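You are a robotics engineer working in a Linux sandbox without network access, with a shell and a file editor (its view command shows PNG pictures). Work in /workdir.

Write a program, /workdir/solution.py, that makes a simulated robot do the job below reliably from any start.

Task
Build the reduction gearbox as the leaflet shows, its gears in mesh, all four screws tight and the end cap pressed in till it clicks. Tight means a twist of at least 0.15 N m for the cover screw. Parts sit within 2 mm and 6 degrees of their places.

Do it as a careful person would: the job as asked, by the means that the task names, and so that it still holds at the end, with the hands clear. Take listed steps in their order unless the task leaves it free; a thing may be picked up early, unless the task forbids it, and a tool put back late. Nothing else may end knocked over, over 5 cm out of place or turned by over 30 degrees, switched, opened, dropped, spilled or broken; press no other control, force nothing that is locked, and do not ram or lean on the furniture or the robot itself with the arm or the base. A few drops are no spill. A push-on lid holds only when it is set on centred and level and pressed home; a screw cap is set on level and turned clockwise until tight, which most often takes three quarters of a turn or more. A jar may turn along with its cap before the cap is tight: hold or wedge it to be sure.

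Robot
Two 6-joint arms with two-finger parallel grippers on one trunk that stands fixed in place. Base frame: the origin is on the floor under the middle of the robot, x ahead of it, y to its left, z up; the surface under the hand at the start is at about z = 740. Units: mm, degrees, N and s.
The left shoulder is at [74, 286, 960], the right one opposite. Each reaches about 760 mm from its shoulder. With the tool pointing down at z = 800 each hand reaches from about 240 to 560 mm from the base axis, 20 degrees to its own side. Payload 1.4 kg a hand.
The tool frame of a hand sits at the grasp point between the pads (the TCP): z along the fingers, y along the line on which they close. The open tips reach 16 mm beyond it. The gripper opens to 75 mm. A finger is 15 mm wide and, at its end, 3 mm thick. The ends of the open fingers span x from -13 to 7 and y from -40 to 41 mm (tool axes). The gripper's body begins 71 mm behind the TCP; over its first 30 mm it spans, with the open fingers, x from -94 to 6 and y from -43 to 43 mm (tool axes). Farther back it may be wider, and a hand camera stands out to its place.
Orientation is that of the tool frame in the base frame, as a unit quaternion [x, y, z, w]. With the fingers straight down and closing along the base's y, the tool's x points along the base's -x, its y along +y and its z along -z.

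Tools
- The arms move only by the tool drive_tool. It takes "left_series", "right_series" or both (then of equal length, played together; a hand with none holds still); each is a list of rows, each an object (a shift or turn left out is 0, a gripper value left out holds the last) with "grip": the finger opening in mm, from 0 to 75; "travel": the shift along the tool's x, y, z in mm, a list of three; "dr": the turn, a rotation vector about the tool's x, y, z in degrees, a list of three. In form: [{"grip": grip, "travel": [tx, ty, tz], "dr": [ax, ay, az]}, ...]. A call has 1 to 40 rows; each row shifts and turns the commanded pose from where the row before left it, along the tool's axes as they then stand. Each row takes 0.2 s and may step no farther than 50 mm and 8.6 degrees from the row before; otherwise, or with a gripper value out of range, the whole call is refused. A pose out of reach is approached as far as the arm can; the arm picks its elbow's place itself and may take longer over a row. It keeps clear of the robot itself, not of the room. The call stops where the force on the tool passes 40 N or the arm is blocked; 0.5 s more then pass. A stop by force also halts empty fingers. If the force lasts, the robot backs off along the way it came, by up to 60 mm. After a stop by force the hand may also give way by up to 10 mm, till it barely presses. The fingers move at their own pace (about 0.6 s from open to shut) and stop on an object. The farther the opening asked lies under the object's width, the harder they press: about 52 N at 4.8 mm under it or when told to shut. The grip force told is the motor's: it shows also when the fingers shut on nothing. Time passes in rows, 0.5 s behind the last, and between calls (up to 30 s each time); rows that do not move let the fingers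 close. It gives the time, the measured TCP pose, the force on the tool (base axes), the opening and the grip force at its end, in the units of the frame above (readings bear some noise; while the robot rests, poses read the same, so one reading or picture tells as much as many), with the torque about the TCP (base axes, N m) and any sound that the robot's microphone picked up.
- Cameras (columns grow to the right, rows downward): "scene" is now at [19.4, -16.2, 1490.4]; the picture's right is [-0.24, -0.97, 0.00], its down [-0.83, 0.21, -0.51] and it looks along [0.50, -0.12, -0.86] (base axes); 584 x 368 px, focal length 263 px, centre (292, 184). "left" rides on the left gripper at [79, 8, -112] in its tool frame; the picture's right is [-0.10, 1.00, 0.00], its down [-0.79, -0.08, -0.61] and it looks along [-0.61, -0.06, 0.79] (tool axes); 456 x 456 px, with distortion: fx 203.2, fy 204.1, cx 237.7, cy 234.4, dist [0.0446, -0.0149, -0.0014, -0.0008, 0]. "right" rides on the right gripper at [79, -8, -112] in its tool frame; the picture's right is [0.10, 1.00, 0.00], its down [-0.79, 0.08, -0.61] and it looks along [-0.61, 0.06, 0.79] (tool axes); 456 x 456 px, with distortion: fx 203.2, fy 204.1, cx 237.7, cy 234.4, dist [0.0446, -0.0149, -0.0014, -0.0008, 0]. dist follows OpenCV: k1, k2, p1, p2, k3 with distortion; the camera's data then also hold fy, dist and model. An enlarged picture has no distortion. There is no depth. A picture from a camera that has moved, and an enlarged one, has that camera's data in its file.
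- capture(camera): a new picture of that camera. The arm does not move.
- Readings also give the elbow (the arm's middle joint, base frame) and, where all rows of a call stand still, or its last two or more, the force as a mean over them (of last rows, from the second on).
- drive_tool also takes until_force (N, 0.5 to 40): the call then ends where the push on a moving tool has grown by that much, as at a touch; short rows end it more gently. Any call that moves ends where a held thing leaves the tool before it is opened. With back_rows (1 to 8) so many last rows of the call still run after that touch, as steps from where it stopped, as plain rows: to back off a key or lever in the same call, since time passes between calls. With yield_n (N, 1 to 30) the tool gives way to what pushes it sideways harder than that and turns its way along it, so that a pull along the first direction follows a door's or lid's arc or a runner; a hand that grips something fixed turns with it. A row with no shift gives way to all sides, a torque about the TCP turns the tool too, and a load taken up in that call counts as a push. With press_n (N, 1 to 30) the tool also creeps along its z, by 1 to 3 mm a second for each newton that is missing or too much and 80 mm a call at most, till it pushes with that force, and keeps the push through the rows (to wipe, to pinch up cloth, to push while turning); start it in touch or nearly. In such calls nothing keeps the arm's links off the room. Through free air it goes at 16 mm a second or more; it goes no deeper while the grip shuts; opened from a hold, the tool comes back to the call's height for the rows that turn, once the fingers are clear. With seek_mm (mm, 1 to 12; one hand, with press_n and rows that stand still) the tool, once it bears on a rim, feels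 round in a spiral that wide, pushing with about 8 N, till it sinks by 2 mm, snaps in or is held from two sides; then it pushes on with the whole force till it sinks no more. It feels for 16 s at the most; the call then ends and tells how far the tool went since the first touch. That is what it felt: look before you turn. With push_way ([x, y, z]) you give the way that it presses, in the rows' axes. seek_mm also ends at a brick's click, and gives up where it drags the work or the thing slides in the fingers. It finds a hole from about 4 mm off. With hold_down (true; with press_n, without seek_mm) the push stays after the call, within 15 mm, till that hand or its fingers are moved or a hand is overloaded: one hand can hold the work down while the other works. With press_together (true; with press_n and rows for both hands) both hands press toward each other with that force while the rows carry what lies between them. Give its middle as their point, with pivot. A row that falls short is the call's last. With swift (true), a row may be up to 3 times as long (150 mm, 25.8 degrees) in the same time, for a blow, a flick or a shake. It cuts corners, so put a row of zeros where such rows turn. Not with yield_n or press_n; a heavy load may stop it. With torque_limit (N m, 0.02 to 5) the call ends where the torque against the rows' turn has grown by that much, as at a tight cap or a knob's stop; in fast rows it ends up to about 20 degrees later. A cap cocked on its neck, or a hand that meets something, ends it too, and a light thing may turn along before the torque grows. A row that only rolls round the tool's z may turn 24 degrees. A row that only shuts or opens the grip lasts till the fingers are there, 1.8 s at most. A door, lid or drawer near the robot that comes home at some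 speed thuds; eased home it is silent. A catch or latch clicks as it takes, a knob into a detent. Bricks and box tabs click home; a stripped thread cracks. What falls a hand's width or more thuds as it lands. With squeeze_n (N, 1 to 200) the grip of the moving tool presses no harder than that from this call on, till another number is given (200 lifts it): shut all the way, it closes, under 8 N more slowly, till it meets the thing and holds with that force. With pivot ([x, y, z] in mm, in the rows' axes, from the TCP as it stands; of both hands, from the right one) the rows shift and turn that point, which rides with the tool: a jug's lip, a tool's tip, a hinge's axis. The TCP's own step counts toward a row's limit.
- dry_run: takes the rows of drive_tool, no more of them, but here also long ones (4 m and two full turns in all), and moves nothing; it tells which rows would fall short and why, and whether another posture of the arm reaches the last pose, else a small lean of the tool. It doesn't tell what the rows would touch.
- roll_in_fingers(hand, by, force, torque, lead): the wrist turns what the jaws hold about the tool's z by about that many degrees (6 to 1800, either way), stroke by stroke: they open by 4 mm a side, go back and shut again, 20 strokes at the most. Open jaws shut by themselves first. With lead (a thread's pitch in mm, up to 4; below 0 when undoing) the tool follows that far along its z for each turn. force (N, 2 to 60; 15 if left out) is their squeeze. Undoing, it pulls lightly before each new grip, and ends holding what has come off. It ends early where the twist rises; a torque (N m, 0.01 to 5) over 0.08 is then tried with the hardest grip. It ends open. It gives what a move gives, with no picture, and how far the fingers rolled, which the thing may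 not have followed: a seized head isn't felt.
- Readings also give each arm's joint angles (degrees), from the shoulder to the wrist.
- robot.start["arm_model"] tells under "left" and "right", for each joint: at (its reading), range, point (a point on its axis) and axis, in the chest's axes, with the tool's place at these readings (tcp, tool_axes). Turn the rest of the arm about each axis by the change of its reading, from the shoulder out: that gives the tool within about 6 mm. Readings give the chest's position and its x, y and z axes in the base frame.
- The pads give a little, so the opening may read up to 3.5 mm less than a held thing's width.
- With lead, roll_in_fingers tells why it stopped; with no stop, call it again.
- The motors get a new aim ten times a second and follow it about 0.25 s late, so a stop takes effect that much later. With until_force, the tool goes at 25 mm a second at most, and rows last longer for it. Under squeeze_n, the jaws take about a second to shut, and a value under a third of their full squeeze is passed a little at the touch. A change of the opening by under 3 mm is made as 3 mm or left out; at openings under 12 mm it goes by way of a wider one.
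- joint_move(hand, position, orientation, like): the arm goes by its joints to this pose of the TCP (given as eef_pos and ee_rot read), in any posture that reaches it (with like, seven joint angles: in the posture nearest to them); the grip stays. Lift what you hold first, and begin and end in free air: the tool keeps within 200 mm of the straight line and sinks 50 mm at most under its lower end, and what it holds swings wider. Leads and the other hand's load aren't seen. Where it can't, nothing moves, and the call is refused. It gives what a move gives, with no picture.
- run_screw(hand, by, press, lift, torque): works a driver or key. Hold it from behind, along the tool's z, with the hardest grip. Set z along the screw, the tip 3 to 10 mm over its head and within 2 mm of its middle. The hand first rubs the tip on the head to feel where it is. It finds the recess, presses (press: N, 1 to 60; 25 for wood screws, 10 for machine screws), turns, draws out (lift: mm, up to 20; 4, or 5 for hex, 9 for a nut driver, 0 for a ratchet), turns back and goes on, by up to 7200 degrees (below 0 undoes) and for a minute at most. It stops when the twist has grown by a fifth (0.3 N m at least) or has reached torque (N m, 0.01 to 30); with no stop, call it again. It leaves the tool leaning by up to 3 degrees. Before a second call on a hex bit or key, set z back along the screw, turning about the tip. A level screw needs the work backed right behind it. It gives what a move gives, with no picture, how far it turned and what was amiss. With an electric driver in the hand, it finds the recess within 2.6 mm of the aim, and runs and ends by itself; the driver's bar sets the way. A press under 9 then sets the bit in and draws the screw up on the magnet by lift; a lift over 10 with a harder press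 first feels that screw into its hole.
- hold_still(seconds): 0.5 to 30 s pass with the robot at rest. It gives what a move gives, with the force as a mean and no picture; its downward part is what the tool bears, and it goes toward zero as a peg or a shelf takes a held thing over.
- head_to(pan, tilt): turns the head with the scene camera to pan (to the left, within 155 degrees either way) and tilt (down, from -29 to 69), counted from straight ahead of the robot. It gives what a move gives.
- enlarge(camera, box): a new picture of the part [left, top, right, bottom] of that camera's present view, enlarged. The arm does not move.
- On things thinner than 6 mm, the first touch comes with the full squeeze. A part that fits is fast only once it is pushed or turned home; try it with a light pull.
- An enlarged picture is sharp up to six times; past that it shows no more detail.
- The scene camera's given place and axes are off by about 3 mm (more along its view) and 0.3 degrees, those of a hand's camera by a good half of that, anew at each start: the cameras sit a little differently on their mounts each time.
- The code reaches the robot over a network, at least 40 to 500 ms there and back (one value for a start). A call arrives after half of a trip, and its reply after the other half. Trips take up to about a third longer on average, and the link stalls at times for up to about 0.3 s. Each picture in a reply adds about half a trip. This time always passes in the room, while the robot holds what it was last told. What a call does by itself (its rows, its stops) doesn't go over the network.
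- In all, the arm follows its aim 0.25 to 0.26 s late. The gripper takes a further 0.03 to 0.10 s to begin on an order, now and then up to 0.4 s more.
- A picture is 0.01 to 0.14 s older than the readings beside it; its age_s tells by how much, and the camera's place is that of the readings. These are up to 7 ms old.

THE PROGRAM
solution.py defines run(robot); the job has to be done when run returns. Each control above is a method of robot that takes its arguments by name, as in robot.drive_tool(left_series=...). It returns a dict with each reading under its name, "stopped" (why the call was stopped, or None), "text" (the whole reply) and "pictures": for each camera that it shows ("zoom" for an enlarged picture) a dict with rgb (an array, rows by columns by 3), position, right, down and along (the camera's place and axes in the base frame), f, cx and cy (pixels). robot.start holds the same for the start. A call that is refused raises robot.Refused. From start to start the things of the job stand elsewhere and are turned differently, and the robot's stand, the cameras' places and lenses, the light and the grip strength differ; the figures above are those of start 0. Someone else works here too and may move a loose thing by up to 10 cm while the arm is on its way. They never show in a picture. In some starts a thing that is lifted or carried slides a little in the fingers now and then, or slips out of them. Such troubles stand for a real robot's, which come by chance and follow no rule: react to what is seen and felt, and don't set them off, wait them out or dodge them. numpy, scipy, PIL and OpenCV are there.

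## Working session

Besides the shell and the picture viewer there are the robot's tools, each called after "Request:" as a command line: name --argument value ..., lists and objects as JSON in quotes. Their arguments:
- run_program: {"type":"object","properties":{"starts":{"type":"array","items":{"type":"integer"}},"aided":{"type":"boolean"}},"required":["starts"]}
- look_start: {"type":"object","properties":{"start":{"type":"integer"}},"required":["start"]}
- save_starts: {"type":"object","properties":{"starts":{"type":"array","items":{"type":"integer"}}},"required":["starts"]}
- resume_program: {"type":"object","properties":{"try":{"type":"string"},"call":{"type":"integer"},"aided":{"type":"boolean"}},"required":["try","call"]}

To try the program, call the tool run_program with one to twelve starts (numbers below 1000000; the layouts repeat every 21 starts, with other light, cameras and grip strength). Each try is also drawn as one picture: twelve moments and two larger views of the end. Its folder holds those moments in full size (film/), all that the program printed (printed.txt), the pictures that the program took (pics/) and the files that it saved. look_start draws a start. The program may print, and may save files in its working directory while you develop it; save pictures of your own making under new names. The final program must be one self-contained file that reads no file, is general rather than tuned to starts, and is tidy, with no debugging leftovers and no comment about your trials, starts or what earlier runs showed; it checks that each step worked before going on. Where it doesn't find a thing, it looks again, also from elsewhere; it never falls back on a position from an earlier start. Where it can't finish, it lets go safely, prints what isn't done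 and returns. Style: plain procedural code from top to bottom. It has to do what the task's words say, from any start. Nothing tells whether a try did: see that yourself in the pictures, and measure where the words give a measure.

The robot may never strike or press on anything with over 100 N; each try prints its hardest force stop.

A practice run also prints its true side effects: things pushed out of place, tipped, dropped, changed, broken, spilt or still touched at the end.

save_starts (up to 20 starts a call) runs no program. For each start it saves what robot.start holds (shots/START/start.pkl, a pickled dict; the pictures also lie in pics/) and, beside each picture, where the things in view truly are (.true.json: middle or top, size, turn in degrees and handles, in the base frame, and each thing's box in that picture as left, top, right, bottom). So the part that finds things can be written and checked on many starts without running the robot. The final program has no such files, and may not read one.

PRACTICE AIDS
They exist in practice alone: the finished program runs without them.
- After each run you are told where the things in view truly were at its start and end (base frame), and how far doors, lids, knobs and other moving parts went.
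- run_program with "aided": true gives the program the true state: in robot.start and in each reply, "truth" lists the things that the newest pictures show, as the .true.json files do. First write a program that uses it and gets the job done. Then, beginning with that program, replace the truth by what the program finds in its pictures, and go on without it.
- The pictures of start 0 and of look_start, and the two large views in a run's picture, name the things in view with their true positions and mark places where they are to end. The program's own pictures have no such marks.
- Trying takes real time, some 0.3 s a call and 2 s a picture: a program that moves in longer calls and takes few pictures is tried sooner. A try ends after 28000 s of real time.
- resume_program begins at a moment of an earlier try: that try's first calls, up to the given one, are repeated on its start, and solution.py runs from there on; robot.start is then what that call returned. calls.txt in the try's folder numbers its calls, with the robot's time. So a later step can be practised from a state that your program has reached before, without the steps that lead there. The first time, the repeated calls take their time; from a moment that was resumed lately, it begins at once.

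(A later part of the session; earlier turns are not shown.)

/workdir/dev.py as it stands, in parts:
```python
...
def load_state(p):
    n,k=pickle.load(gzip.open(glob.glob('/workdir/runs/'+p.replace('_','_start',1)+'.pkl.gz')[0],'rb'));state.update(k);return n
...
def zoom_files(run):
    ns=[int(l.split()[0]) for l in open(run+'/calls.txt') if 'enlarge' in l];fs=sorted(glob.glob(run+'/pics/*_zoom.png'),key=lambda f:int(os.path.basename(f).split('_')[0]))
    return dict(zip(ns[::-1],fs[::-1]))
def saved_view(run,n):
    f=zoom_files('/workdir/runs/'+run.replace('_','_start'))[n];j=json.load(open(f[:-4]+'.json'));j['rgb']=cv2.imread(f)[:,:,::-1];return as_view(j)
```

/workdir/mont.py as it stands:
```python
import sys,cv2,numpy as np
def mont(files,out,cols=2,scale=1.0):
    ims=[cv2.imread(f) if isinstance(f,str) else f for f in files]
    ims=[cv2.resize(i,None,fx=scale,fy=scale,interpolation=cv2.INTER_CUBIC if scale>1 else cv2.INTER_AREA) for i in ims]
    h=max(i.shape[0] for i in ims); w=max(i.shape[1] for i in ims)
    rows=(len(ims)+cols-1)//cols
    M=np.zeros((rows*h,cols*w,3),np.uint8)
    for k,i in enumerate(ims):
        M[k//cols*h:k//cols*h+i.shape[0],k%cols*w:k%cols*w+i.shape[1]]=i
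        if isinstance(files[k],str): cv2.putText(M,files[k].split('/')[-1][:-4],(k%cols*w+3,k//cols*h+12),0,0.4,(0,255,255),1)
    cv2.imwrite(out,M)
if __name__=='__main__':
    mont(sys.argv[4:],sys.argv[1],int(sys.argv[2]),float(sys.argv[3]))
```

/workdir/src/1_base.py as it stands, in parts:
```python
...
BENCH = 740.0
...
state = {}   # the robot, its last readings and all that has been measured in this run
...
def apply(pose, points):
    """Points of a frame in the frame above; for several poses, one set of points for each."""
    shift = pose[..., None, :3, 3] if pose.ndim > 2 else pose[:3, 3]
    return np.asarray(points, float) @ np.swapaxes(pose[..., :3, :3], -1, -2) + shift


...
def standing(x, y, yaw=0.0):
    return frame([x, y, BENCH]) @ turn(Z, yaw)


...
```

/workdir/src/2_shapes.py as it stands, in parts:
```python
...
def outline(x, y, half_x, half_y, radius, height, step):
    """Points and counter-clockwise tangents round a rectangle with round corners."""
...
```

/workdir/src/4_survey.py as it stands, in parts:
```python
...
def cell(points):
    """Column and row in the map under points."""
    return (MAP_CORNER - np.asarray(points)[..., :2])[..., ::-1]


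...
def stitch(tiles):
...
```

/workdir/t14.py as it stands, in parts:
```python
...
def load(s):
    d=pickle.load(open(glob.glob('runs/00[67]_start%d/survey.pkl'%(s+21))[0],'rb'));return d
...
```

View /workdir/v/a.png

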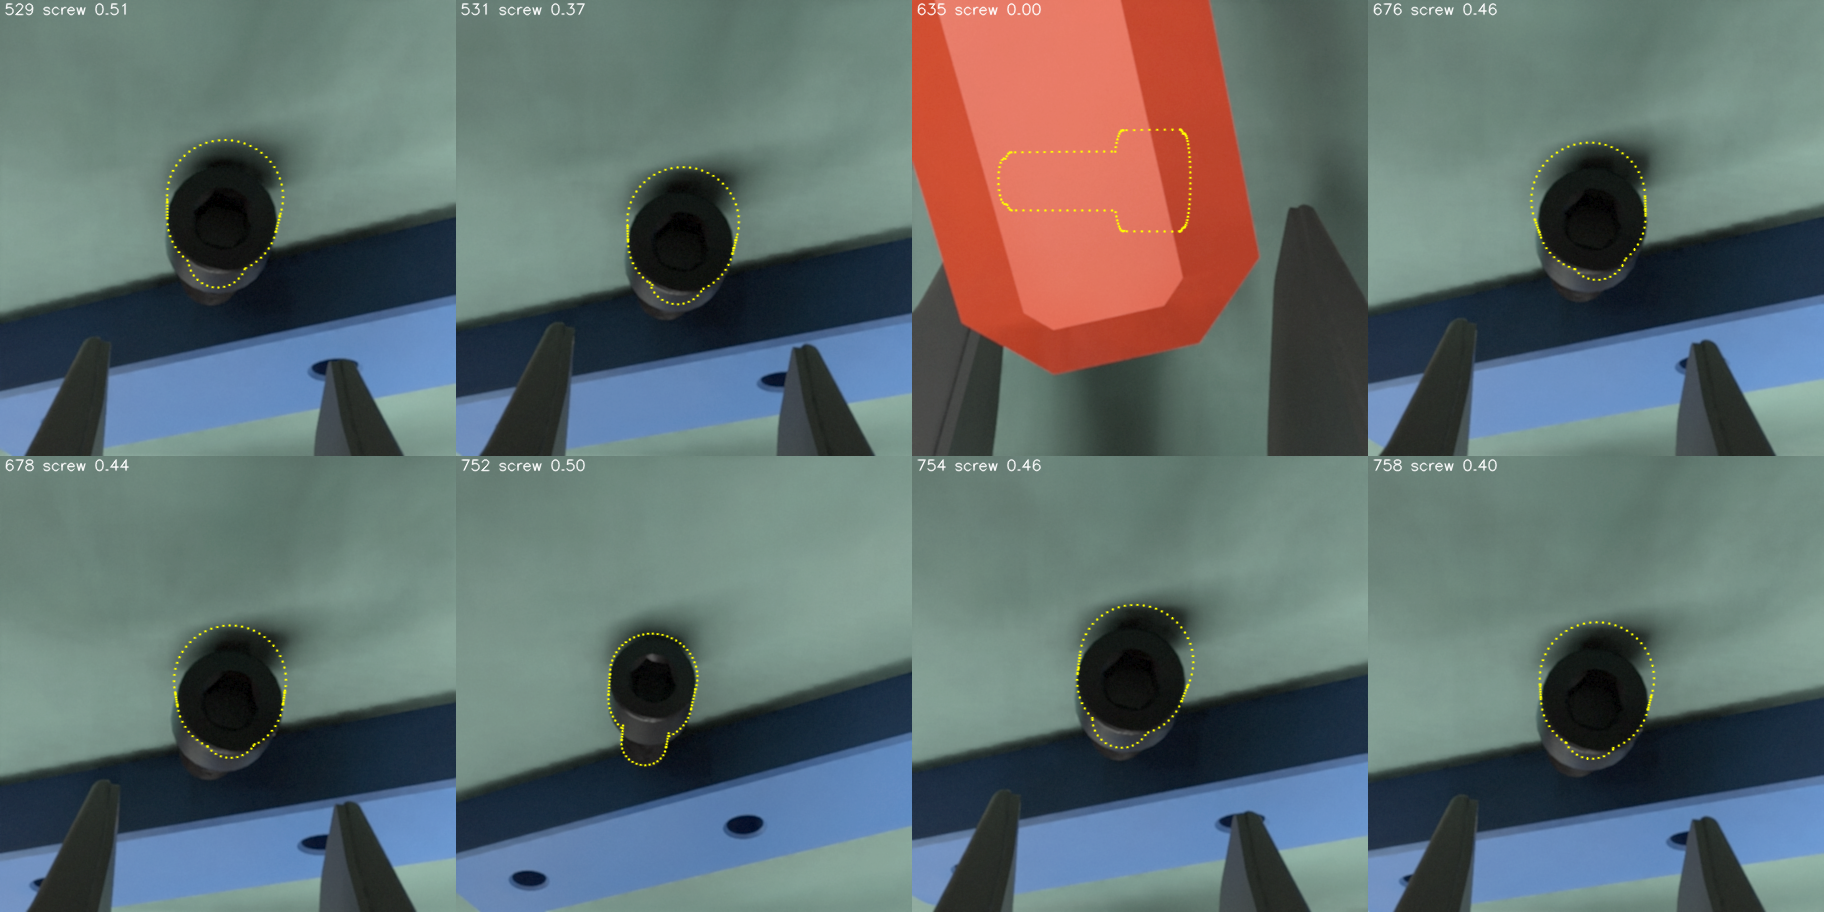

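View /workdir/runs/034_start114/film.png

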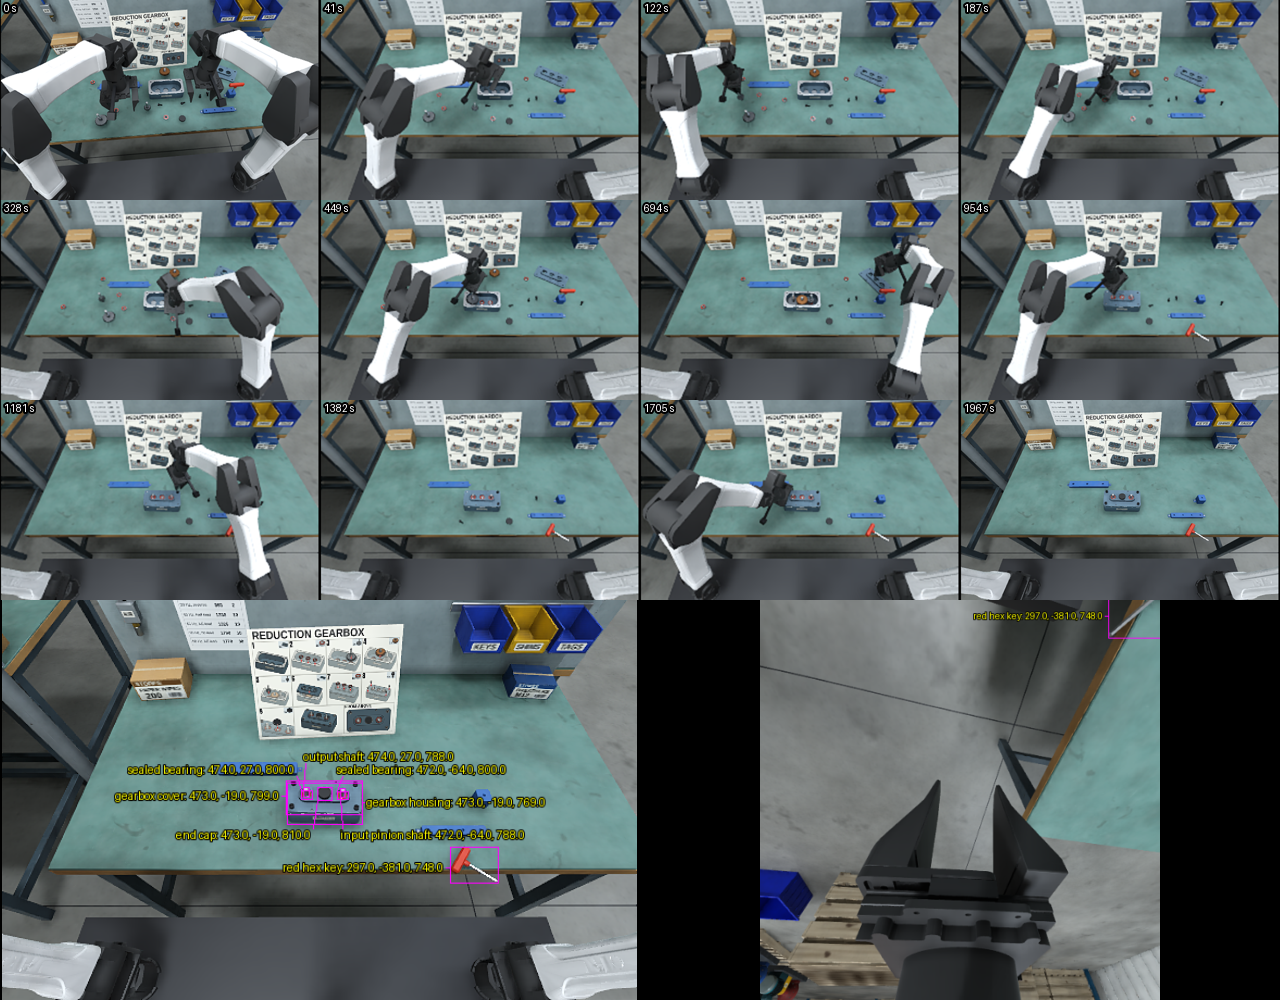

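```bash
cd /workdir && cat src/5_motion.py
```

```text
# ---------------------------------------------------------------- keeping clear

MARGINS = {1: np.inf, 3: 3.0, 6: 1.0, 12: 0.3}   # what it costs a grasp to come so near to something


def built():
    """The kinds and poses of the parts that are in the gearbox so far."""
    return [(kind, state["housing"]["pose"] @ seat) for kind, seat in state["built"]]


def obstacles(*spared):
    """Maps of the heights of everything but some things, as they are and widened by each margin."""
    heights = state["fixtures"].copy()
    things = [(thing["kind"], thing["pose"]) for thing in state["things"] if id(thing) not in map(id, spared)] + built()
    for kind, pose in sorted(things, key=lambda item: not SHAPES[item[0]]["hollows"]):
        for block in SHAPES[kind]["blocks"]:
            points = apply(pose, block_points(block, 3))
            paint(heights, points, points[:, 2].max())
        for hollow in SHAPES[kind]["hollows"]:
            paint(heights, apply(pose, block_points(hollow, 3)), pose[2, 3] + max(hollow[5], 0), lower=True)
    return {margin: cv2.dilate(heights, round_kernel(margin)) for margin in (0, *MARGINS)}


def clearance(heights, poses, points):
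    """For each pose, by how much the points of its frame stay above a map."""
    places = apply(poses, points)
    return (places[..., 2] - look_up(heights, places)).min(-1)


def crowding(maps, poses, points):
    """For each pose, the cost of how near the points of its frame come to other things."""
    cost = np.zeros(poses.shape[:-2])
    near = cost == 0
    for margin, price in sorted(MARGINS.items(), reverse=True):
        near[near] = clearance(maps[margin], poses[near], points) < 0
        cost[near] += price
    return cost


def hand_points(hand):
    """Points on the hand and on what it holds, in the tool frame."""
    points = [both_fingers(opening(hand)), body_points(hand)]
    if state["held"][hand]:
        thing, grasp = state["held"][hand]
        points += [apply(inv(grasp), block_points(block, 8)) for block in SHAPES[thing["kind"]]["blocks"]]
    return np.vstack(points)


def route(hand, goal):
    """Tool poses up, across at the lowest level that clears everything, and down to the goal, with a halt at each corner."""
    start, points = tool(hand), hand_points(hand)
    heights = obstacles(state["held"][hand] and state["held"][hand][0])[12]
    for level in np.arange(BENCH + 40, BENCH + 300, 15):
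        ends = np.array([raised(pose, max(0, level - pose[2, 3])) for pose in (start, goal)])
        joints = np.clip(inverse(hand, ends)[0], LIMITS[:, 0] + [0, 0, 18, 0, 0, 0] + 1, LIMITS[:, 1] - 1)
        if clearance(heights, forward(hand, np.linspace(*joints, 50)), points).min() > 14:
            break
    path = forward(hand, np.linspace(*joints, 50))
    steps = inv(path[:-1]) @ path[1:]
    pace = max(max(norm(six[:3]) / 44, norm(six[3:]) / 7.8) for six in map(untwist, steps))
    path = forward(hand, np.linspace(*joints, int(49 * pace) + 2))
    return [path[0], *path, path[-1], goal]


def travel(hand, goal, grip=None):
    """Takes a hand to a pose in free air, with the other arm out of its way."""
    for other in SIDE:
        if other != hand:
            park(other)
    state["parked"].discard(hand)
    move(hand, route(hand, goal), grip=grip, step=45)


def park(hand):
    if hand not in state["parked"]:
        rest = frame([90, 570 * SIDE[hand], 1000]) @ pointing(83 * SIDE[hand], 0)
        drive(hand, route(hand, rest), step=45)
        state["parked"].add(hand)


def viewpoints(hand, target, ranges=(90, 140)):
    """Free tool poses from which the hand camera looks steeply at a point, past the fingers."""
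    azimuth = heading(target - arm_base(hand))
    poses = np.array([frame(target) @ pointing(azimuth + aside, tilt) @ frame([-ahead, 0, -far]) for far in ranges
                      for tilt, ahead in ((0, -20), (15, -10), (-20, -20), (30, 10), (45, 35))
                      for aside in (0, 25, -25, 50, -50, 80, -80)])
    return poses[(room(hand, poses) > 10) & (clearance(obstacles()[12], poses, hand_points(hand)) > 25)]


# ---------------------------------------------------------------- calibration

SIGHTINGS = 4   # of the housing, for each arm


def calibrate_camera(hand):
    """Finds where the hand camera sits on the gripper, from the outline of the open fingers."""
    points, tangents = [], []
    for side in (1, -1):
        corners = (FINGER_EDGE + Y * opening(hand) / 2) * [1, side, 1]
        for a, b in zip(corners, corners[1:]):
            shares = np.linspace(0.12, 0.88, 24) if norm(b - a) > 5 else np.linspace(0.3, 0.7, 4)
            points.append(a + np.outer(shares, b - a))
            tangents.append(np.tile(side * (b - a) / norm(b - a), (len(shares), 1)))
    model = {"points": np.vstack(points), "tangents": np.vstack(tangents), "polarity": -np.ones(len(np.vstack(points)))}
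    lens = dict(state["lens"][hand], pose=state["mount"][hand])
    view = dict(zoom(hand, lens, model["points"] * [1, 1.15, 1]), pose=lens["pose"])
    pose, quality = fit(view, model, np.eye(4), (2, 2, 2, 0.12, 0.12, 0.12), reaches=(14, 12, 8, 5, 3, 2.5))
    if quality > 0.5:
        state["mount"][hand] = inv(pose) @ lens["pose"]
    return quality > 0.5


def solve_offsets(sightings):
    """Finds the offsets of the joint readings and the housing's pose that agree best with the
    sightings. Gives how far each sighting is off then, in units of the usual scatter."""
    guess, before = state["housing"]["pose"], np.ravel([state["offsets"][hand] for hand in SIDE])

    def unpack(numbers):
        return dict(zip(SIDE, numbers[3:].reshape(2, 6))), guess @ twist(np.r_[numbers[:2], 0, 0, 0, numbers[2]])

    def errors(numbers):
        offsets, housing = unpack(numbers)
        misses = [untwist(inv(housing) @ shifted_joints(hand, read, offsets[hand]) @ seen)
                  for hand, read, seen in sightings]
        return np.r_[(np.array(misses) / [1, 1, 1.3, 0.35, 0.35, 0.25]).ravel(), numbers[:3] / [5, 5, 1], numbers[3:] / 1.7]

    solution = least_squares(errors, np.r_[0, 0, 0, before], loss="soft_l1")
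    state["offsets"], pose = unpack(solution.x)
    return pose, abs(solution.fun[:-15]).reshape(-1, 6).max(1)


def calibrate_arms():
    """Looks at the housing from several postures of each arm that can get there. Gives its pose."""
    sightings, pose = [], state["housing"]["pose"]
    state["ready"], views = set(), {hand: viewpoints(hand, apply(pose, Z * FLANGE)) for hand in SIDE}
    for hand, poses in views.items():
        if len(poses) < np.clip(max(map(len, views.values())), SIGHTINGS, 12):
            continue
        joints, order = inverse(hand, poses)[0], [0]
        while len(order) < SIGHTINGS:
            order.append(norm((joints[:, None] - joints[order]) / [1, 1, 1, 1, 1, 2], axis=2).min(1).argmax())
        for count, index in enumerate(sorted(order, key=lambda k: joints[k, 5])):
            travel(hand, poses[index], grip=75)
            if hand not in state["mounted"] and calibrate_camera(hand):
                state["mounted"].add(hand)
            view = camera_view(hand, surround(SHAPES["housing"], pose, 25 if count else 55))
            guesses = [pose @ frame(Z * rise) @ turn(Z, yaw) for rise in (0, -12, 12) for yaw in (0, -4, 4)]
            seen, _ = match(view, SHAPES["housing"], guesses, 25 if count else 55, (15, 15, 15, 4, 4, 4))
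            seen, quality = fit(view, SHAPES["housing"], seen, (15, 15, 15, 4, 4, 4))
            if quality > 0.55:
                sightings.append((hand, read_pose(hand), inv(tool(hand)) @ seen))
                pose, misses = solve_offsets(sightings)
        agreeing = sightings and sum(misses[[seen[0] == hand for seen in sightings]] < 4)
        require(agreeing and agreeing >= SIGHTINGS - 1, "the sightings of the housing disagree")
        state["ready"].add(hand)
    require(state["ready"], "the housing is out of reach")
    return pose


# ---------------------------------------------------------------- surveying

def head_tiles():
    for hand in SIDE:
        park(hand)
    whole = state["lens"]["scene"]
    return [enlarged("scene", whole, pixels(whole, [x, y, BENCH]), whole["f"] / 950) for x, y in TILES]


def loose(kind):
    """The things of a kind that aren't built in yet, the nearest to the gearbox first."""
    return sorted((thing for thing in state["things"] if thing["kind"] == kind),
                  key=lambda thing: norm((thing["pose"] - state["housing"]["pose"])[:2, 3]))


def wanted():
    """How many parts of each kind are still to be built in."""
    return {kind: count - [other for other, _ in state["built"]].count(kind) for kind, count in COUNTS.items()}


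def on_gearbox(thing):
    place = apply(inv(state["housing"]["pose"]), thing["pose"][:3, 3])
    return place[2] > 4 and abs(place[0]) < 94 and abs(place[1]) < 48


def survey(tiles):
    """Maps the bench anew from the head camera's pictures. Parts known to lie on the gearbox are kept."""
    view = stitch([dict(tile, pose=state["head error"] @ tile["pose"]) for tile in tiles])
    masks, housing = colours(view), state["housing"]
    covered = any(thing["kind"] == "cover" and on_gearbox(thing) for thing in state["things"])
    pose = None if covered else find_slab(view, gearbox_shape())
    if pose is not None:
        housing["pose"] = pose if pose[:3, 0] @ housing["pose"][:3, 0] > 0 else pose @ turn(Z, 180)
    things = [thing for thing in state["things"] if thing is not housing and on_gearbox(thing)] + [housing]
    for kind, pose in [(thing["kind"], thing["pose"]) for thing in things] + built():
        hide_thing(view, kind, pose)
    missing = {kind: count - [thing["kind"] for thing in things].count(kind) for kind, count in wanted().items()}
    pose = find_slab(view, SHAPES["cover"]) if missing["cover"] else None
    if pose is not None:
        things.append({"kind": "cover", "pose": pose})
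        hide_thing(view, "cover", pose)
    state["mat"], state["fixtures"] = hide_clutter(view, masks)
    racks = add_fixtures(view, masks, state["fixtures"])
    state["things"] = things + find_loose(view, masks, missing, racks)


def calibrate():
    """Maps the bench, calibrates the arms on the housing, and fits the head camera to them."""
    tiles = head_tiles()
    survey(tiles)
    view = camera_view("scene", surround(SHAPES["housing"], state["housing"]["pose"], 25))
    seen, quality = match(view, SHAPES["housing"], [state["housing"]["pose"]], 15, (20, 20, 20, 3, 3, 3))
    require(quality > 0.5, "the housing isn't found")
    correction = calibrate_arms() @ inv(seen)
    require(norm(apply(correction, seen[:3, 3]) - seen[:3, 3]) < 35, "the housing has been moved")
    state["head error"] = correction @ state["head error"]
    survey(tiles)


def scan(kind):
    """Searches the bench with the hand cameras for parts of a kind that the head camera doesn't see."""
    for hand in sorted(state["ready"], key=lambda hand: (hand == "left") == (kind in ("screw", "cap", "cover"))):
        for x, y in ((440, 190), (560, 330), (460, 470), (580, 60)):
            missing = wanted()[kind] - len(loose(kind))
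            spot = np.array([x, y * SIDE[hand], BENCH])
            poses = viewpoints(hand, spot, ranges=(190, 150))
            if missing <= 0 or not len(poses):
                continue
            travel(hand, poses[0], grip=75)
            view = stitch([camera_view(hand, spot + 150 * np.array([X, -X, Y, -Y]))])
            masks = colours(view)
            view["free"] *= state["mat"]
            for other in [(thing["kind"], thing["pose"]) for thing in state["things"]] + built():
                hide_thing(view, *other)
            racks = add_fixtures(view, masks, state["fixtures"].copy())
            state["things"] += find_loose(view, masks, dict(dict.fromkeys(COUNTS, 0), **{kind: missing}), racks)
    if not loose(kind):
        state["ruled out"] = []


def wake(robot):
    """Takes note of the cameras, and turns the head to the bench."""
    state.update(robot=robot, read=dict(robot.start), heard="", things=[], built=[], shunned=[], parked=set(),
                 mounted=set(), ready=set(), housing={"kind": "housing", "pose": standing(500, 0, 90)},
                 held=dict.fromkeys(SIDE), offsets=dict.fromkeys(SIDE, np.zeros(6)),
                 fixtures=np.full(MAP_SIZE, BENCH + 120, "f4"))
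    state["head error"], state["ruled out"] = np.eye(4), []
    state["lens"] = {hand: as_view(robot.start["pictures"][hand]) for hand in SIDE}
    state["mount"] = {hand: inv(read_pose(hand)) @ state["lens"][hand]["pose"] for hand in SIDE}
    call("head_to", pan=0, tilt=58)
    state["lens"]["scene"] = as_view(call("capture", camera="scene")["pictures"]["scene"])
```

```bash
cd /workdir && cat src/3_vision.py src/4_survey.py
```

```text
# ---------------------------------------------------------------- fitting outlines to pictures

REACHES = (8, 5, 3, 2.5, 2.5)   # how many pixels from a model's edge a fit looks, round by round


def pixels(view, points):
    """Where points of the base frame lie in a view."""
    local = apply(inv(view["pose"]), points)
    return local[..., :2] / np.maximum(local[..., 2:], 1) * view["f"] + view["centre"]


def on_level(view, pixel, height):
    """The points at a height that lie behind pixels."""
    flat = (np.asarray(pixel, float) - view["centre"]) / view["f"]
    rays = np.concatenate([flat, np.ones_like(flat[..., :1])], -1) @ view["pose"][:3, :3].T
    eye = view["pose"][:3, 3]
    return eye + rays * (height - eye[2]) / np.minimum(rays[..., 2:], -1e-3)


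def sample(image, at):
    if not at.size:
        return np.zeros(at.shape[:-1] + image.shape[2:])
    flat = at.reshape(len(at), -1, 2).astype("f4")
    values = cv2.remap(image, flat[..., 0], flat[..., 1], cv2.INTER_LINEAR, borderMode=cv2.BORDER_REPLICATE)
    return values.reshape(at.shape[:-1] + image.shape[2:])


def as_view(picture):
    axes = np.column_stack([picture["right"], picture["down"], picture["along"]])
    rgb = cv2.GaussianBlur(np.asarray(picture["rgb"], "f4"), (0, 0), 0.7)
    return {"rgb": rgb, "f": picture["f"], "centre": np.array([picture["cx"], picture["cy"]]) - 0.5,
            "pose": frame(picture["position"], Rotation.from_matrix(axes).as_matrix()),
            "free": np.ones(rgb.shape[:2], "f4")}


def hide(view, points):
    """Marks what lies behind the hull of these points as hidden in a view."""
    hull = cv2.convexHull(np.clip(pixels(view, points), -9000, 9000).astype("i4"))
    cv2.fillConvexPoly(view["free"], hull, 0)
    cv2.polylines(view["free"], [hull], True, 0, 7)
    view.pop("slopes", None)


def hide_thing(view, kind, pose):
    for block in SHAPES[kind]["blocks"]:
        hide(view, apply(pose, block_points(block, 4)))


def enlarged(camera, whole, middle, share):
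    """A picture of a share of a camera's whole view, round a pixel of it."""
    size = np.array(whole["rgb"].shape[1::-1], float)
    half = size / 2 * np.clip(share, 1 / 6, 1)
    middle = np.clip(middle, half, size - half)
    box = np.r_[middle - half, middle + half].tolist()
    return as_view(call("enlarge", camera=camera, box=box)["pictures"]["zoom"])


def zoom(camera, whole, points):
    at = pixels(whole, points)
    return enlarged(camera, whole, (at.min(0) + at.max(0)) / 2, (np.ptp(at, axis=0) / whole["rgb"].shape[1::-1]).max())


def camera_view(camera, points):
    """What a camera sees round the points, with the camera where it truly is and the hands marked as hidden."""
    lens = state["lens"][camera]
    pose = tool(camera) @ state["mount"][camera] if camera in SIDE else state["head error"] @ lens["pose"]
    view = dict(zoom(camera, dict(lens, pose=pose), points), pose=pose)
    for hand in [camera] if camera in SIDE else SIDE:
        for side in (1, -1):
            finger = finger_points(opening(hand), side)
            for part in (finger[:, 2] >= -11, finger[:, 2] <= -9):
                hide(view, apply(tool(hand), finger[part]))
        for block in [(-44, 0, 51, 60, 5, -75, -56)] if camera == hand else body_blocks(hand):
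            hide(view, apply(tool(hand), block_points(block, 20)))
        if camera != hand:
            elbow, wrist = state["read"][hand + "_elbow"], apply(tool(hand), [-44.2, 0, -200])
            hide(view, np.vstack([joint + block_points(disc(48, -40, 40), 20) for joint in (elbow, wrist)]))
    return view


def surround(model, pose, margin):
    """Points that enclose a thing with a margin."""
    points = apply(pose, model["points"][::3])
    return np.vstack([points + margin * way for way in (X, -X, Y, -Y)])


def visible_edges(view, model, pose, exact=False):
    """The model's edge points that the camera can see, their pixels, normals there and polarities.
    A view may bring a map of the heights of other things that stand in its way."""
    eye = apply(inv(pose), view["pose"][:3, 3])
    points, tangents, polarity = [model["points"]], [model["tangents"]], [model["polarity"]]
    for radius, bottom, top in model.get("rods", ()):
        z = np.arange(bottom + 0.5, top, 1.0)
        for side in (1, -1):
            angle = np.arctan2(eye[1], eye[0]) + side * np.arccos(min(radius / norm(eye[:2]), 1))
            points.append(np.c_[0 * z + radius * np.cos(angle), 0 * z + radius * np.sin(angle), z])
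            tangents.append(np.tile(side * Z, (len(z), 1)))
            polarity.append(0 * z)
    points, tangents, polarity = np.vstack(points), np.vstack(tangents), np.concatenate(polarity)
    at = pixels(view, apply(pose, points))
    along = pixels(view, apply(pose, points + 0.1 * tangents)) - at
    normals = along[:, ::-1] * [-1, 1] / (norm(along, axis=1)[:, None] + 1e-12)
    keep, steps = np.ones(len(points), bool), np.r_[0.8, 1.6, 2.6, 4:30:2, 30:90:4]
    rays = (eye - points) / norm(eye - points, axis=1)[:, None]
    if "heights" in view:
        sights = apply(pose, points[:, None] + steps[:, None] * rays[:, None])
        keep &= (sights[..., 2] > look_up(view["heights"], sights) - 2.5).all(1)
    if "dark" in model:
        steps = np.r_[steps, -steps] if model["dark"] else steps
        keep &= distance(model, points[:, None] + steps[:, None] * rays[:, None]).min(1) > -0.05
        chamfer = keep & (polarity == CHAMFER) & (exact and view["f"] > norm(eye))
        keep[chamfer] = distance(model, points[chamfer, None] - steps[:4, None] * rays[chamfer, None]).min(1) > -0.05
        polarity = np.where(polarity == CHAMFER, 0, polarity)
        if model["dark"]:
            aside = 0.6 * np.c_[normals, 0 * polarity] @ (inv(pose) @ view["pose"])[:3, :3].T
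            depth = distance(model, (points + aside)[:, None] + steps[:, None] * rays[:, None]).min(1)
            polarity = np.where(depth > 0, -1, 1)
    keep = np.flatnonzero(keep)
    if np.ptp(points[:, 0]) > 100:   # the far edges of a large thing crowd together and would outvote the near ones
        keep = keep[np.sort(np.unique(np.round(at[keep] / 3) @ [1, 1j], return_index=True)[1])]
    return points[keep], at[keep], normals[keep], polarity[keep]


def in_sight(view, at):
    inside = ((at > 3) & (at < np.array(view["rgb"].shape[1::-1]) - 4)).all(1)
    return inside & (sample(view["free"], at[:, None])[:, 0] > 0.5)


def nearest_edges(view, at, normals, polarity, reach):
    """Along each normal: the offset of the likeliest edge in the picture, and a weight for it."""
    offsets = np.arange(-reach - 1.5, reach + 1.6, 0.5)
    line = at[:, None] + offsets[:, None] * normals[:, None]
    profile = sum(sample(view["rgb"], line + k * normals[:, None, ::-1] * [-1, 1]) for k in (-1, 0, 1)) / 3
    slope, offsets = profile[:, 2:] - profile[:, :-2], offsets[1:-1]
    strength = norm(slope, axis=2) * (slope.sum(2) * polarity[:, None] <= 0)
    peaks = (strength[:, 1:-1] >= strength[:, :-2]) & (strength[:, 1:-1] > strength[:, 2:])
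    score = peaks * np.sqrt(strength[:, 1:-1]) * np.exp(-(offsets[1:-1] / reach) ** 2)
    rows, top = np.arange(len(at)), score.argmax(1) + 1
    before, peak, after = (strength[rows, top + k] for k in (-1, 0, 1))
    contrast = peak / (profile[rows, top + 1].mean(1) + 30) * (score.max(1) > 0)
    between = 0.25 * (before - after) / np.minimum(before - 2 * peak + after, -1e-6)
    return offsets[top] + np.clip(between, -0.5, 0.5), np.clip((contrast - 0.035) / 0.12, 0, 1)


def fit(view, model, pose, spread, reaches=REACHES):
    """Refines a pose so that the model's edges meet the picture's, within a spread of six numbers
    along and about the model's axes. Gives the pose and the share of edge points that match."""
    start, stiffness = pose, np.diag(1 / np.square(spread))
    for reach in reaches:
        points, at, normals, polarity = visible_edges(view, model, pose, exact=reach < 4)
        seen = in_sight(view, at)
        if seen.sum() < max(12, 0.25 * len(seen)):
            return start, 0.0
        points, at, normals, polarity = points[seen], at[seen], normals[seen], polarity[seen]
        offsets, trust = nearest_edges(view, at, normals, polarity, reach)
        goals = at + offsets[:, None] * normals
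        for _ in range(4):
            relative = inv(view["pose"]) @ pose
            local = apply(relative, points)
            errors = ((goals - pixels(view, apply(pose, points))) * normals).sum(1)
            slope = np.c_[normals, -(normals * local[:, :2]).sum(1) / local[:, 2]] * view["f"] / local[:, 2:]
            slope = slope @ relative[:3, :3]
            slope = np.c_[slope, np.radians(np.cross(points, slope))]
            weighted = slope.T * trust / (1 + (4 * errors / reach) ** 2) ** 2
            pull = weighted @ errors + stiffness @ untwist(inv(pose) @ start)
            pose = pose @ twist(np.linalg.solve(weighted @ slope + stiffness, pull))
    return pose, float(np.mean((abs(errors) < 1.2) & (trust > 0.1)))


def slope_maps(view):
    """At half size, how plainly the picture has an edge of each of 16 directions, with either polarity or its own."""
    if "slopes" not in view:
        small = cv2.GaussianBlur(cv2.pyrDown(np.log(view["rgb"] + 30)), (0, 0), 0.8)
        shown = cv2.erode(cv2.resize(view["free"], small.shape[1::-1]), np.ones((3, 3)))
        dx, dy = (np.moveaxis(cv2.Sobel(small, -1, k, 1 - k), 2, 0) * shown / 8 for k in (1, 0))
        maps = []
        for angle in np.arange(8, dtype="f4") * np.pi / 8:
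            across, along = dx * np.cos(angle) + dy * np.sin(angle), dx * np.sin(angle) - dy * np.cos(angle)
            maps.append(np.clip([abs(across).sum(0), -across.sum(0), across.sum(0)] - 0.7 * abs(along).sum(0), 0, 0.2))
        view["slopes"] = [(either, own) for either, own, _ in maps] + [(either, own) for either, _, own in maps]
    return view["slopes"]


def search(view, model, poses, span):
    """Slides each pose by up to span mm across and down the picture: level, where the camera looks steeply.
    Gives the best places, best first."""
    slopes, found = slope_maps(view), []
    for pose in poses:
        points, at, normals, polarity = visible_edges(view, model, pose)
        chosen = np.arange(0, len(at), len(at) // 150 + 1)
        points, middle = apply(pose, points), apply(pose, model["points"].mean(0))
        depth = apply(inv(view["pose"]), middle)[2]
        if view["pose"][2, 3] - middle[2] > depth / 2:
            strides = on_level(view, pixels(view, middle) + 2 * np.eye(2), middle[2]) - middle
        else:
            strides = 2 * view["pose"][:3, :2].T * depth / view["f"]
        far = (span / norm(strides, axis=1)).astype(int) + 1
        flows = np.stack([pixels(view, points + stride) - at for stride in strides], -1) / 2
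        bins = np.round(heading(normals * np.where(polarity < 0, -1, 1)[:, None]) / 22.5).astype(int) % 16
        votes = np.zeros(2 * far[::-1] + 1, "f4")
        for k in chosen:
            votes += cv2.warpAffine(slopes[bins[k]][int(polarity[k] != 0)], np.c_[flows[k], at[k] / 2 - flows[k] @ far],
                                    votes.shape[::-1], flags=cv2.INTER_NEAREST | cv2.WARP_INVERSE_MAP)
        shift = np.array(np.unravel_index(votes.argmax(), votes.shape))[::-1] - far
        found.append((votes.max() / max(len(chosen), 1), frame(shift @ strides) @ pose))
    return [pose for _, pose in sorted(found, key=lambda item: -item[0])]


def best(fits):
    return max(fits, key=lambda result: result[1])


def match(view, model, poses, span, spread, reaches=REACHES):
    """The best fit of a model near any of these poses, and its quality."""
    return best(fit(view, model, pose, spread, reaches) for pose in search(view, model, poses, span)[:3])


def recoloured(view, rgb):
    """A view with another picture, which may be grey."""
    return dict(view, rgb=np.maximum(rgb.reshape(*view["free"].shape, -1), np.zeros(3)).astype("f4"))


def recognise(view, model, poses, span, spread):
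    """Like match, by what tells a thing best: a bearing by the red of its seal, other things by their colours
    made stronger, and a shiny shaft that isn't upright first by its silhouette against the mat."""
    rgb, large = view["rgb"], np.ptp(model["points"][:, 0]) > 100
    vivid = recoloured(view, rgb @ [2, -1, -1] if model is SHAPES["bearing"] else 3 * rgb - 2 * rgb.mean(2, keepdims=True))
    fits = [match(vivid, model, poses, span, spread, (14, 10) + REACHES if large else REACHES)]
    if "silhouette" in model and lean(poses[0]) > 12:
        logs = np.log(rgb + 6)
        red, green, blue = np.moveaxis(logs - np.median(logs, axis=(0, 1)), -1, 0)
        matness = recoloured(view, np.maximum(200 - 900 * np.hypot(red - green, blue - green), 20))
        for pose in search(matness, model["silhouette"], poses, span)[:5]:
            pose = fit(matness, model["silhouette"], pose, spread, (20, 14, 8, 5, 4))[0]
            fits.append(fit(vivid, model, pose, np.minimum(spread, 3), REACHES[1:]))
    return best(fits)


# ---------------------------------------------------------------- the map of the bench
# The map is a view from the head straight down, with one pixel to a millimetre of the bench.

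MAP_CORNER, MAP_SIZE = np.array([920, 700]), (740, 1400)
TILES = [(385, 370), (385, 0), (385, -390), (670, 390), (670, 0), (670, -410)]
RACK_TOP, RACK_SCREW_FOOT = BENCH + 13, BENCH + 4
RESTING_LEANS = {"bearing": (), "cap": (180,), "screw": (78, 180), "pinion": (63, 90, 105),
                 "output": (21, 90, 113), "cluster": (37, 46, 90, 143)}


def cell(points):
    """Column and row in the map under points."""
    return (MAP_CORNER - np.asarray(points)[..., :2])[..., ::-1]


def look_up(grid, points):
    at = np.round(cell(points)).astype(int)
    return grid[np.clip(at[..., 1], 0, MAP_SIZE[0] - 1), np.clip(at[..., 0], 0, MAP_SIZE[1] - 1)]


def paint(grid, points, value, lower=False):
    """Raises (or lowers) the map to a value within the hull of the points."""
    hull = cv2.convexHull(np.clip(np.round(cell(points)), 0, np.array(MAP_SIZE[::-1]) - 1).astype("i4"))
    left, top, width, height = cv2.boundingRect(hull)
    inside = cv2.fillConvexPoly(np.zeros((height, width), "u1"), hull - np.int32([left, top]), 1) > 0
    part = grid[top:top + height, left:left + width]
    part[inside] = (np.minimum if lower else np.maximum)(part[inside], value)


def round_kernel(radius):
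    return cv2.getStructuringElement(cv2.MORPH_ELLIPSE, (2 * radius + 1, 2 * radius + 1))


def blobs(mask, least, join=0):
    """The pixels of each connected patch of at least so many, largest first."""
    _, labels, stats, _ = cv2.connectedComponentsWithStats(cv2.dilate(mask.astype("u1"), round_kernel(join)))
    patches = [np.argwhere((labels == k) & mask)[:, ::-1] for k in np.flatnonzero(stats[:, 4] >= least) if k]
    return sorted((patch for patch in patches if len(patch) >= least), key=len, reverse=True)


def stitch(tiles):
    eye = tiles[0]["pose"][:3, 3]
    view = {"f": eye[2] - BENCH, "centre": cell(eye), "pose": frame(eye, np.column_stack([-Y, -X, -Z])),
            "rgb": np.zeros(MAP_SIZE + (3,), "f4")}
    ground = on_level(view, np.indices(MAP_SIZE).transpose(1, 2, 0)[..., ::-1], BENCH)
    border = np.zeros(MAP_SIZE)
    for tile in tiles:
        at = pixels(tile, ground)
        inner = np.minimum(at, np.array(tile["rgb"].shape[1::-1]) - 1 - at).min(-1) * sample(tile["free"], at)
        view["rgb"][inner > border] = sample(tile["rgb"], at)[inner > border]
        border = np.maximum(border, inner)
    view["free"] = (border > 0).astype("f4")
    return view


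def colours(view):
    """Masks of the colours that matter, judged against the mat's own colour."""
    logs, middle = np.log(view["rgb"] + 6), np.s_[220:560:4, 300:1100:4]
    usual = np.median(logs[middle][view["free"][middle] > 0], axis=0)
    red, green, blue = np.moveaxis(logs - usual, -1, 0)
    light, warm, cool = (red + green + blue) / 3, red - green, blue - green
    mat, fixture = (abs(warm - 0.02) < 0.12) & (abs(cool) < 0.09) & (light > -1.1), cool > 0.4
    return {"mat": mat, "blue": fixture, "thing": ~mat & ~fixture, "black": ~fixture & (green < -0.85),
            "dark": ~mat & (cool < 0.55) & (green < -0.3),
            "red": (warm > 0.6) & (cool > -0.33 * warm), "brass": (warm > 0.4) & (cool < -0.33 * warm)}


def resting(kind, middle, leaning, azimuth, level=BENCH):
    """The pose of a thing that rests on a level with its middle over a point."""
    model = SHAPES[kind]
    centred = turn(Z, azimuth) @ turn(Y, leaning) @ frame([0, 0, -max(b[6] for b in model["blocks"]) / 2])
    lowest = min(apply(centred, block_points(block, 1))[:, 2].min() for block in model["blocks"])
    return frame([middle[0], middle[1], level - lowest]) @ centred


def resting_poses(kind, middle, level=BENCH):
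    return [resting(kind, middle, leaning, azimuth, level) for leaning in RESTING_LEANS[kind]
            for azimuth in np.arange(0.0, 360, 360 if leaning == 180 else 20)]


def middle_of(kind, pose):
    return apply(pose, [0, 0, max(block[6] for block in SHAPES[kind]["blocks"]) / 2])


def rest_spread(kind, pose, height=1.0):
    """How freely a fit may move a resting thing, along and about its own axes."""
    if kind in ("housing", "cover"):
        return 8, 8, height, 0.3 * height, 0.3 * height, 6
    if lean(pose) < 45 or lean(pose) > 170:
        tip = 4 if kind in SHAFTS or 2 < lean(pose) < 45 else 0.5
        return 6, 6, height, tip, tip, 0.01
    return height + 0.5, 6, 6, 10, 2 if kind == "screw" else 6, 0.01


def match_resting(view, kind, pose, span):
    return match(view, SHAPES[kind], [pose], span, rest_spread(kind, pose))


def silhouette(view, blocks, pose):
    inside = np.zeros(view["free"].shape, "u1")
    for block in blocks:
        at = np.round(pixels(view, apply(pose, block_points(block, 2))))
        cv2.fillConvexPoly(inside, cv2.convexHull(at.astype("i4")), 1)
    return inside > 0


def hide_clutter(view, masks):
    """Hides the leaflet and all else that reaches the map's far border. Gives the mat and the clutter's heights."""
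    bare = np.zeros(MAP_SIZE, "u1")
    patch = blobs(cv2.morphologyEx(masks["mat"].astype("u1"), cv2.MORPH_OPEN, round_kernel(3)) > 0, 1)[0]
    bare[tuple(patch.T[::-1])] = 1
    mat = cv2.fillConvexPoly(np.zeros(MAP_SIZE, "u1"), cv2.convexHull(patch.astype("i4")), 1)
    solid = cv2.morphologyEx(((1 - bare) * view["free"]).astype("u1"), cv2.MORPH_OPEN, np.ones((41, 41)))
    labels = cv2.connectedComponents(solid)[1]
    clutter = cv2.dilate((np.isin(labels, labels[:40]) * solid).astype("u1") * mat, round_kernel(6))
    view["free"] *= (1 - clutter) * mat
    return (mat > 0) & (clutter == 0), BENCH + np.minimum(4 * cv2.distanceTransform(clutter, cv2.DIST_L2, 3), 300)


def add_fixtures(view, masks, heights):
    """Enters the key, its stand and the racks in the heights, and hides their fittings. Gives the racks' tops."""
    for patch in blobs(masks["red"] & (view["free"] > 0), 700):
        bar = on_level(view, patch, BENCH + 100)
        paint(heights, bar, BENCH + 114)
        hide(view, bar)
    racks = np.zeros(MAP_SIZE, "u1")
    for patch in blobs(masks["blue"] & (view["free"] > 0), 900, join=6):
        top = RACK_TOP if np.ptp(patch[:, 0]) > 110 else BENCH + 40
        low, high = np.zeros(MAP_SIZE, "u1"), np.zeros(MAP_SIZE, "u1")
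        paint(low, on_level(view, patch, BENCH), 1)
        paint(high, on_level(view, patch, top - 3), 1)
        heights[(low & high) > 0] = np.maximum(heights[(low & high) > 0], top)
        if top == RACK_TOP:
            racks |= low
        else:
            hide(view, on_level(view, patch, BENCH))
    return racks > 0


def find_slab(view, model):
    """Where the gearbox or the loose cover stands on the bench, or None."""
    poses = [standing(560, -60, yaw) for yaw in np.arange(0, 180, 4.0)]
    pose, quality = match(view, model, poses, (480, 300), (8, 8, 3, 1, 1, 6))
    return standing(*pose[:2, 3], heading(pose[:3, 0])) if quality > 0.35 else None


def find_bearings(view, masks):
    radius = np.hypot(*np.indices((35, 35)) - 17)
    seal = ((radius > 8.5) & (radius < 12.3)).astype("f4")
    pattern = (seal - 1.5 * (radius < 6.5) - 0.5 * (radius > 14.5)) / seal.sum()
    votes = cv2.filter2D(masks["red"] * view["free"], -1, pattern.astype("f4"))
    found = []
    while votes.max() > 0.2:
        row, column = np.unravel_index(votes.argmax(), votes.shape)
        found.append(standing(*on_level(view, [column, row], BENCH + 8)[:2]))
        cv2.circle(votes, (int(column), int(row)), 22, 0, -1)
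    return found


def find_round(view, masks, kind, patch, racks):
    """The best pose of a round part at a patch of the map, upright or as it may lie, and a score for it."""
    mine, shown, blocks = np.zeros(MAP_SIZE, bool), view["free"] > 0, SHAPES[kind]["blocks"]
    mine[tuple(patch.T[::-1])] = True
    middle = on_level(view, patch.mean(0), BENCH + {"cap": 9, "screw": 7}.get(kind, 24))
    span = 22 if kind in SHAFTS else 8

    def scored(pose, quality):
        core = silhouette(view, [max(blocks, key=lambda block: block[2])], pose)
        filled = 1 - (core & masks["mat"]).sum() / max(core.sum(), 1)
        if kind == "screw":
            filled *= min(1, (core & masks["black"]).sum() / max(core.sum(), 1) / (0.2 if lean(pose) < 45 else 0.6))
        return pose, quality * filled * ((silhouette(view, blocks, pose) & mine).sum() / len(patch)) ** 0.5

    def centred(pose):
        moments = cv2.moments((silhouette(view, blocks, pose) & shown).astype("u1"))
        centre = np.array([moments["m10"], moments["m01"]]) / max(moments["m00"], 1)
        return frame(middle - on_level(view, centre, middle[2])) @ pose

    def likeness(pose):
        inside = silhouette(view, blocks, pose) & shown
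        return (inside & mine).sum() / (inside | mine).sum()

    fits = [(None, 0.0)]
    if kind != "screw":
        fits.append(scored(*match_resting(view, kind, standing(*middle[:2]), span)))
    elif racks[mine].mean() > 0.6:
        foot = frame([*on_level(view, patch.mean(0), RACK_SCREW_FOOT + 19)[:2], RACK_SCREW_FOOT])
        return scored(*match_resting(dict(view, heights=np.full(MAP_SIZE, RACK_TOP + 2)), kind, foot, span))
    if fits[-1][1] < 0.62 and kind in SHAFTS:
        poses = sorted(map(centred, resting_poses(kind, middle) + [standing(*middle[:2])]), key=likeness)[-8:]
        tried = [match_resting(view, kind, pose, 4) for pose in poses]
        fits.append(scored(*max(tried, key=lambda result: result[1] * likeness(result[0]) ** 2)))
    elif fits[-1][1] < 0.62:
        for pose in search(view, SHAPES[kind], resting_poses(kind, middle), span)[:6]:
            pose, score = scored(*fit(view, SHAPES[kind], pose, rest_spread(kind, pose)))
            fits.append((pose, score - 0.1 * (lean(pose) > 170)))
    return best(fits)


def find_loose(view, masks, wanted, racks):
    """The round parts that the map shows; wanted tells how many of each kind there should be."""
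    found = []

    def add(kind, pose):
        found.append({"kind": kind, "pose": pose})
        hide_thing(view, kind, pose)

    def likely(kind, pose):
        return not any(kind == other and norm((pose - empty)[:2, 3]) < 15 and abs(lean(pose) - lean(empty)) < 12
                       for other, empty in state["ruled out"])

    for pose in [pose for pose in find_bearings(view, masks) if likely("bearing", pose)][:wanted["bearing"]]:
        add("bearing", pose)
    for kind, colour, least, most in (("cluster", "brass", 500, 9000), ("output", "thing", 1600, 9000),
                                      ("cap", "dark", 500, 1900), ("pinion", "thing", 300, 3000),
                                      ("screw", "dark", 60, 700)):
        mask = cv2.morphologyEx((masks[colour] * view["free"]).astype("u1"), cv2.MORPH_OPEN, round_kernel(3)) > 0
        patches = [patch for patch in blobs(mask, least, join=3 * (colour == "thing"))
                   if len(patch) < most and max(norm(patch.mean(0) - cell(arm_base(hand))) < 790 for hand in SIDE)]
        fits = [find_round(view, masks, kind, patch, racks) for patch in patches[:10 * bool(wanted[kind])]]
        fits = [(pose, score) for pose, score in fits if score > 0.35 and likely(kind, pose)]
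        taken = []
        for pose, _ in sorted(fits, key=lambda result: -result[1]):
            if len(taken) < wanted[kind] and all(norm(middle_of(kind, pose) - other) > 10 for other in taken):
                taken.append(middle_of(kind, pose))
                add(kind, pose)
    return found
```

```bash
cd /workdir && cat dev.py | head -60; sed -n '/STEP 7 cover/,/STEP 8/p' runs/034_start114/log.txt | head -3; grep -n "key" runs/034_start114/*.txt | head; ls runs/034_start114; ls shots/9 shots/9/pics; python - <<'E'
import json,glob
for f in glob.glob('shots/9/pics/*.true.json'):
    d=json.load(open(f))
    for t in (d if isinstance(d,list) else d.get('things',d)):
        if 'key' in str(t) or 'cover' in str(t) and 'screw' not in str(t): print(f,t)
E
```

```text
"Development helpers: loads the program's parts without its run()."
import glob,pickle,sys,time
for _f in sorted(glob.glob('/workdir/src/[0-8]*.py')): exec(compile(open(_f).read(),_f,'exec'))
from mont import mont
np.set_printoptions(suppress=True,precision=2,linewidth=170)
def draw(view,items,k=1,gamma=.7):
    im=(255*(np.clip(view['rgb'][:,:,::-1],0,255)/255)**gamma).astype('u1')
    im=cv2.resize(im,None,fx=k,fy=k,interpolation=cv2.INTER_CUBIC)
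    for kind,pose in items:
        _,at,n,pol=visible_edges(view,SHAPES[kind] if isinstance(kind,str) else kind,pose,True)
        for u,s in zip((at+.5)*k-.5,in_sight(view,at)):
            if abs(u).max()<5000: cv2.circle(im,tuple((u*16).astype(int)),9,(0,255,255) if s else (255,0,255),-1,cv2.LINE_AA,4)
    return im

import gzip
def log(*a): print(*a)
def load_state(p):
    n,k=pickle.load(gzip.open(glob.glob('/workdir/runs/'+p.replace('_','_start',1)+'.pkl.gz')[0],'rb'));state.update(k);return n
import json,os
def zoom_files(run):
    ns=[int(l.split()[0]) for l in open(run+'/calls.txt') if 'enlarge' in l];fs=sorted(glob.glob(run+'/pics/*_zoom.png'),key=lambda f:int(os.path.basename(f).split('_')[0]))
    return dict(zip(ns[::-1],fs[::-1]))
def saved_view(run,n):
    f=zoom_files('/workdir/runs/'+run.replace('_','_start'))[n];j=json.load(open(f[:-4]+'.json'));j['rgb']=cv2.imread(f)[:,:,::-1];return as_view(j)
[308 629s] ==== STEP 7 cover
[308 629s]  SLIDE plan cover right 7.2 [ 672. -428.] -> [ 632. -448.] yaw 59 -> 29 w 8.5 at [57. 14.] tilt 42 [] 3.8s
[308 629s]  PICK cover right
calls.txt
film
film.png
fits.pkl
log.txt
looks.pkl
pics
printed.txt
solution.py
step0.pkl.gz
step1.pkl.gz
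step10.pkl.gz
step11.pkl.gz
step12.pkl.gz
step13.pkl.gz
step14.pkl.gz
step15.pkl.gz
step2.pkl.gz
step3.pkl.gz
step4.pkl.gz
step5.pkl.gz
step6.pkl.gz
step7.pkl.gz
step8.pkl.gz
step9.pkl.gz
shots/9:
pics
start.pkl

shots/9/pics:
000_left.json
000_left.png
000_left.true.json
000_right.json
000_right.png
000_right.true.json
000_scene.json
000_scene.png
000_scene.true.json
shots/9/pics/000_scene.true.json {'name': 'gearbox cover', 'centre': [663.0, -434.0, 749.0], 'size': [188.0, 96.0, 18.0], 'yaw': -122.0, 'tilt': 0, 'foot_top_z': [740.0, 758.0], 'box': [395, 137, 420, 161]}
shots/9/pics/000_right.true.json {'name': 'gearbox cover', 'centre': [663.0, -434.0, 749.0], 'size': [188.0, 96.0, 18.0], 'yaw': -122.0, 'tilt': 0, 'foot_top_z': [740.0, 758.0], 'box': [77, 241, 124, 272]}
shots/9/pics/000_left.true.json {'name': 'gearbox cover', 'centre': [663.0, -434.0, 749.0], 'size': [188.0, 96.0, 18.0], 'yaw': -122.0, 'tilt': 0, 'foot_top_z': [740.0, 758.0], 'box': [-3, 272, 79, 313]}
```

```bash
cd /workdir && cat > t54.py <<'E'
from dev import *
load_state('034_114/step8')
run='034_114'
tiles=[saved_view(run,n) for n in sorted(zoom_files('/workdir/runs/034_start114')) if 322<=n<=330][-6:]
view=stitch([dict(t,pose=state['head error']@t['pose']) for t in tiles])
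im=view['rgb'][:,:,::-1].astype('u1').copy()
H=state['fixtures']
for lv,c in ((BENCH+10,(255,255,0)),(BENCH+30,(0,255,0)),(BENCH+100,(0,0,255))):
    cs,_=cv2.findContours((H>lv).astype('u1'),cv2.RETR_LIST,cv2.CHAIN_APPROX_NONE);cv2.drawContours(im,cs,-1,c,1)
pose=standing(637,-443,29)
cv2.polylines(im,[np.round(cell(apply(pose,outline(0,0,94,48,13,0,4)[0]))).astype('i4')],True,(0,255,255))
cv2.imwrite('v/a.png',cv2.resize(im[150:620,900:1400],None,fx=2,fy=2))
E
python t54.py; python show.py 034_114 333 335 337 341 c4; cp v/a.png v/b.png; python t54.py
```

```text
(no output)
```

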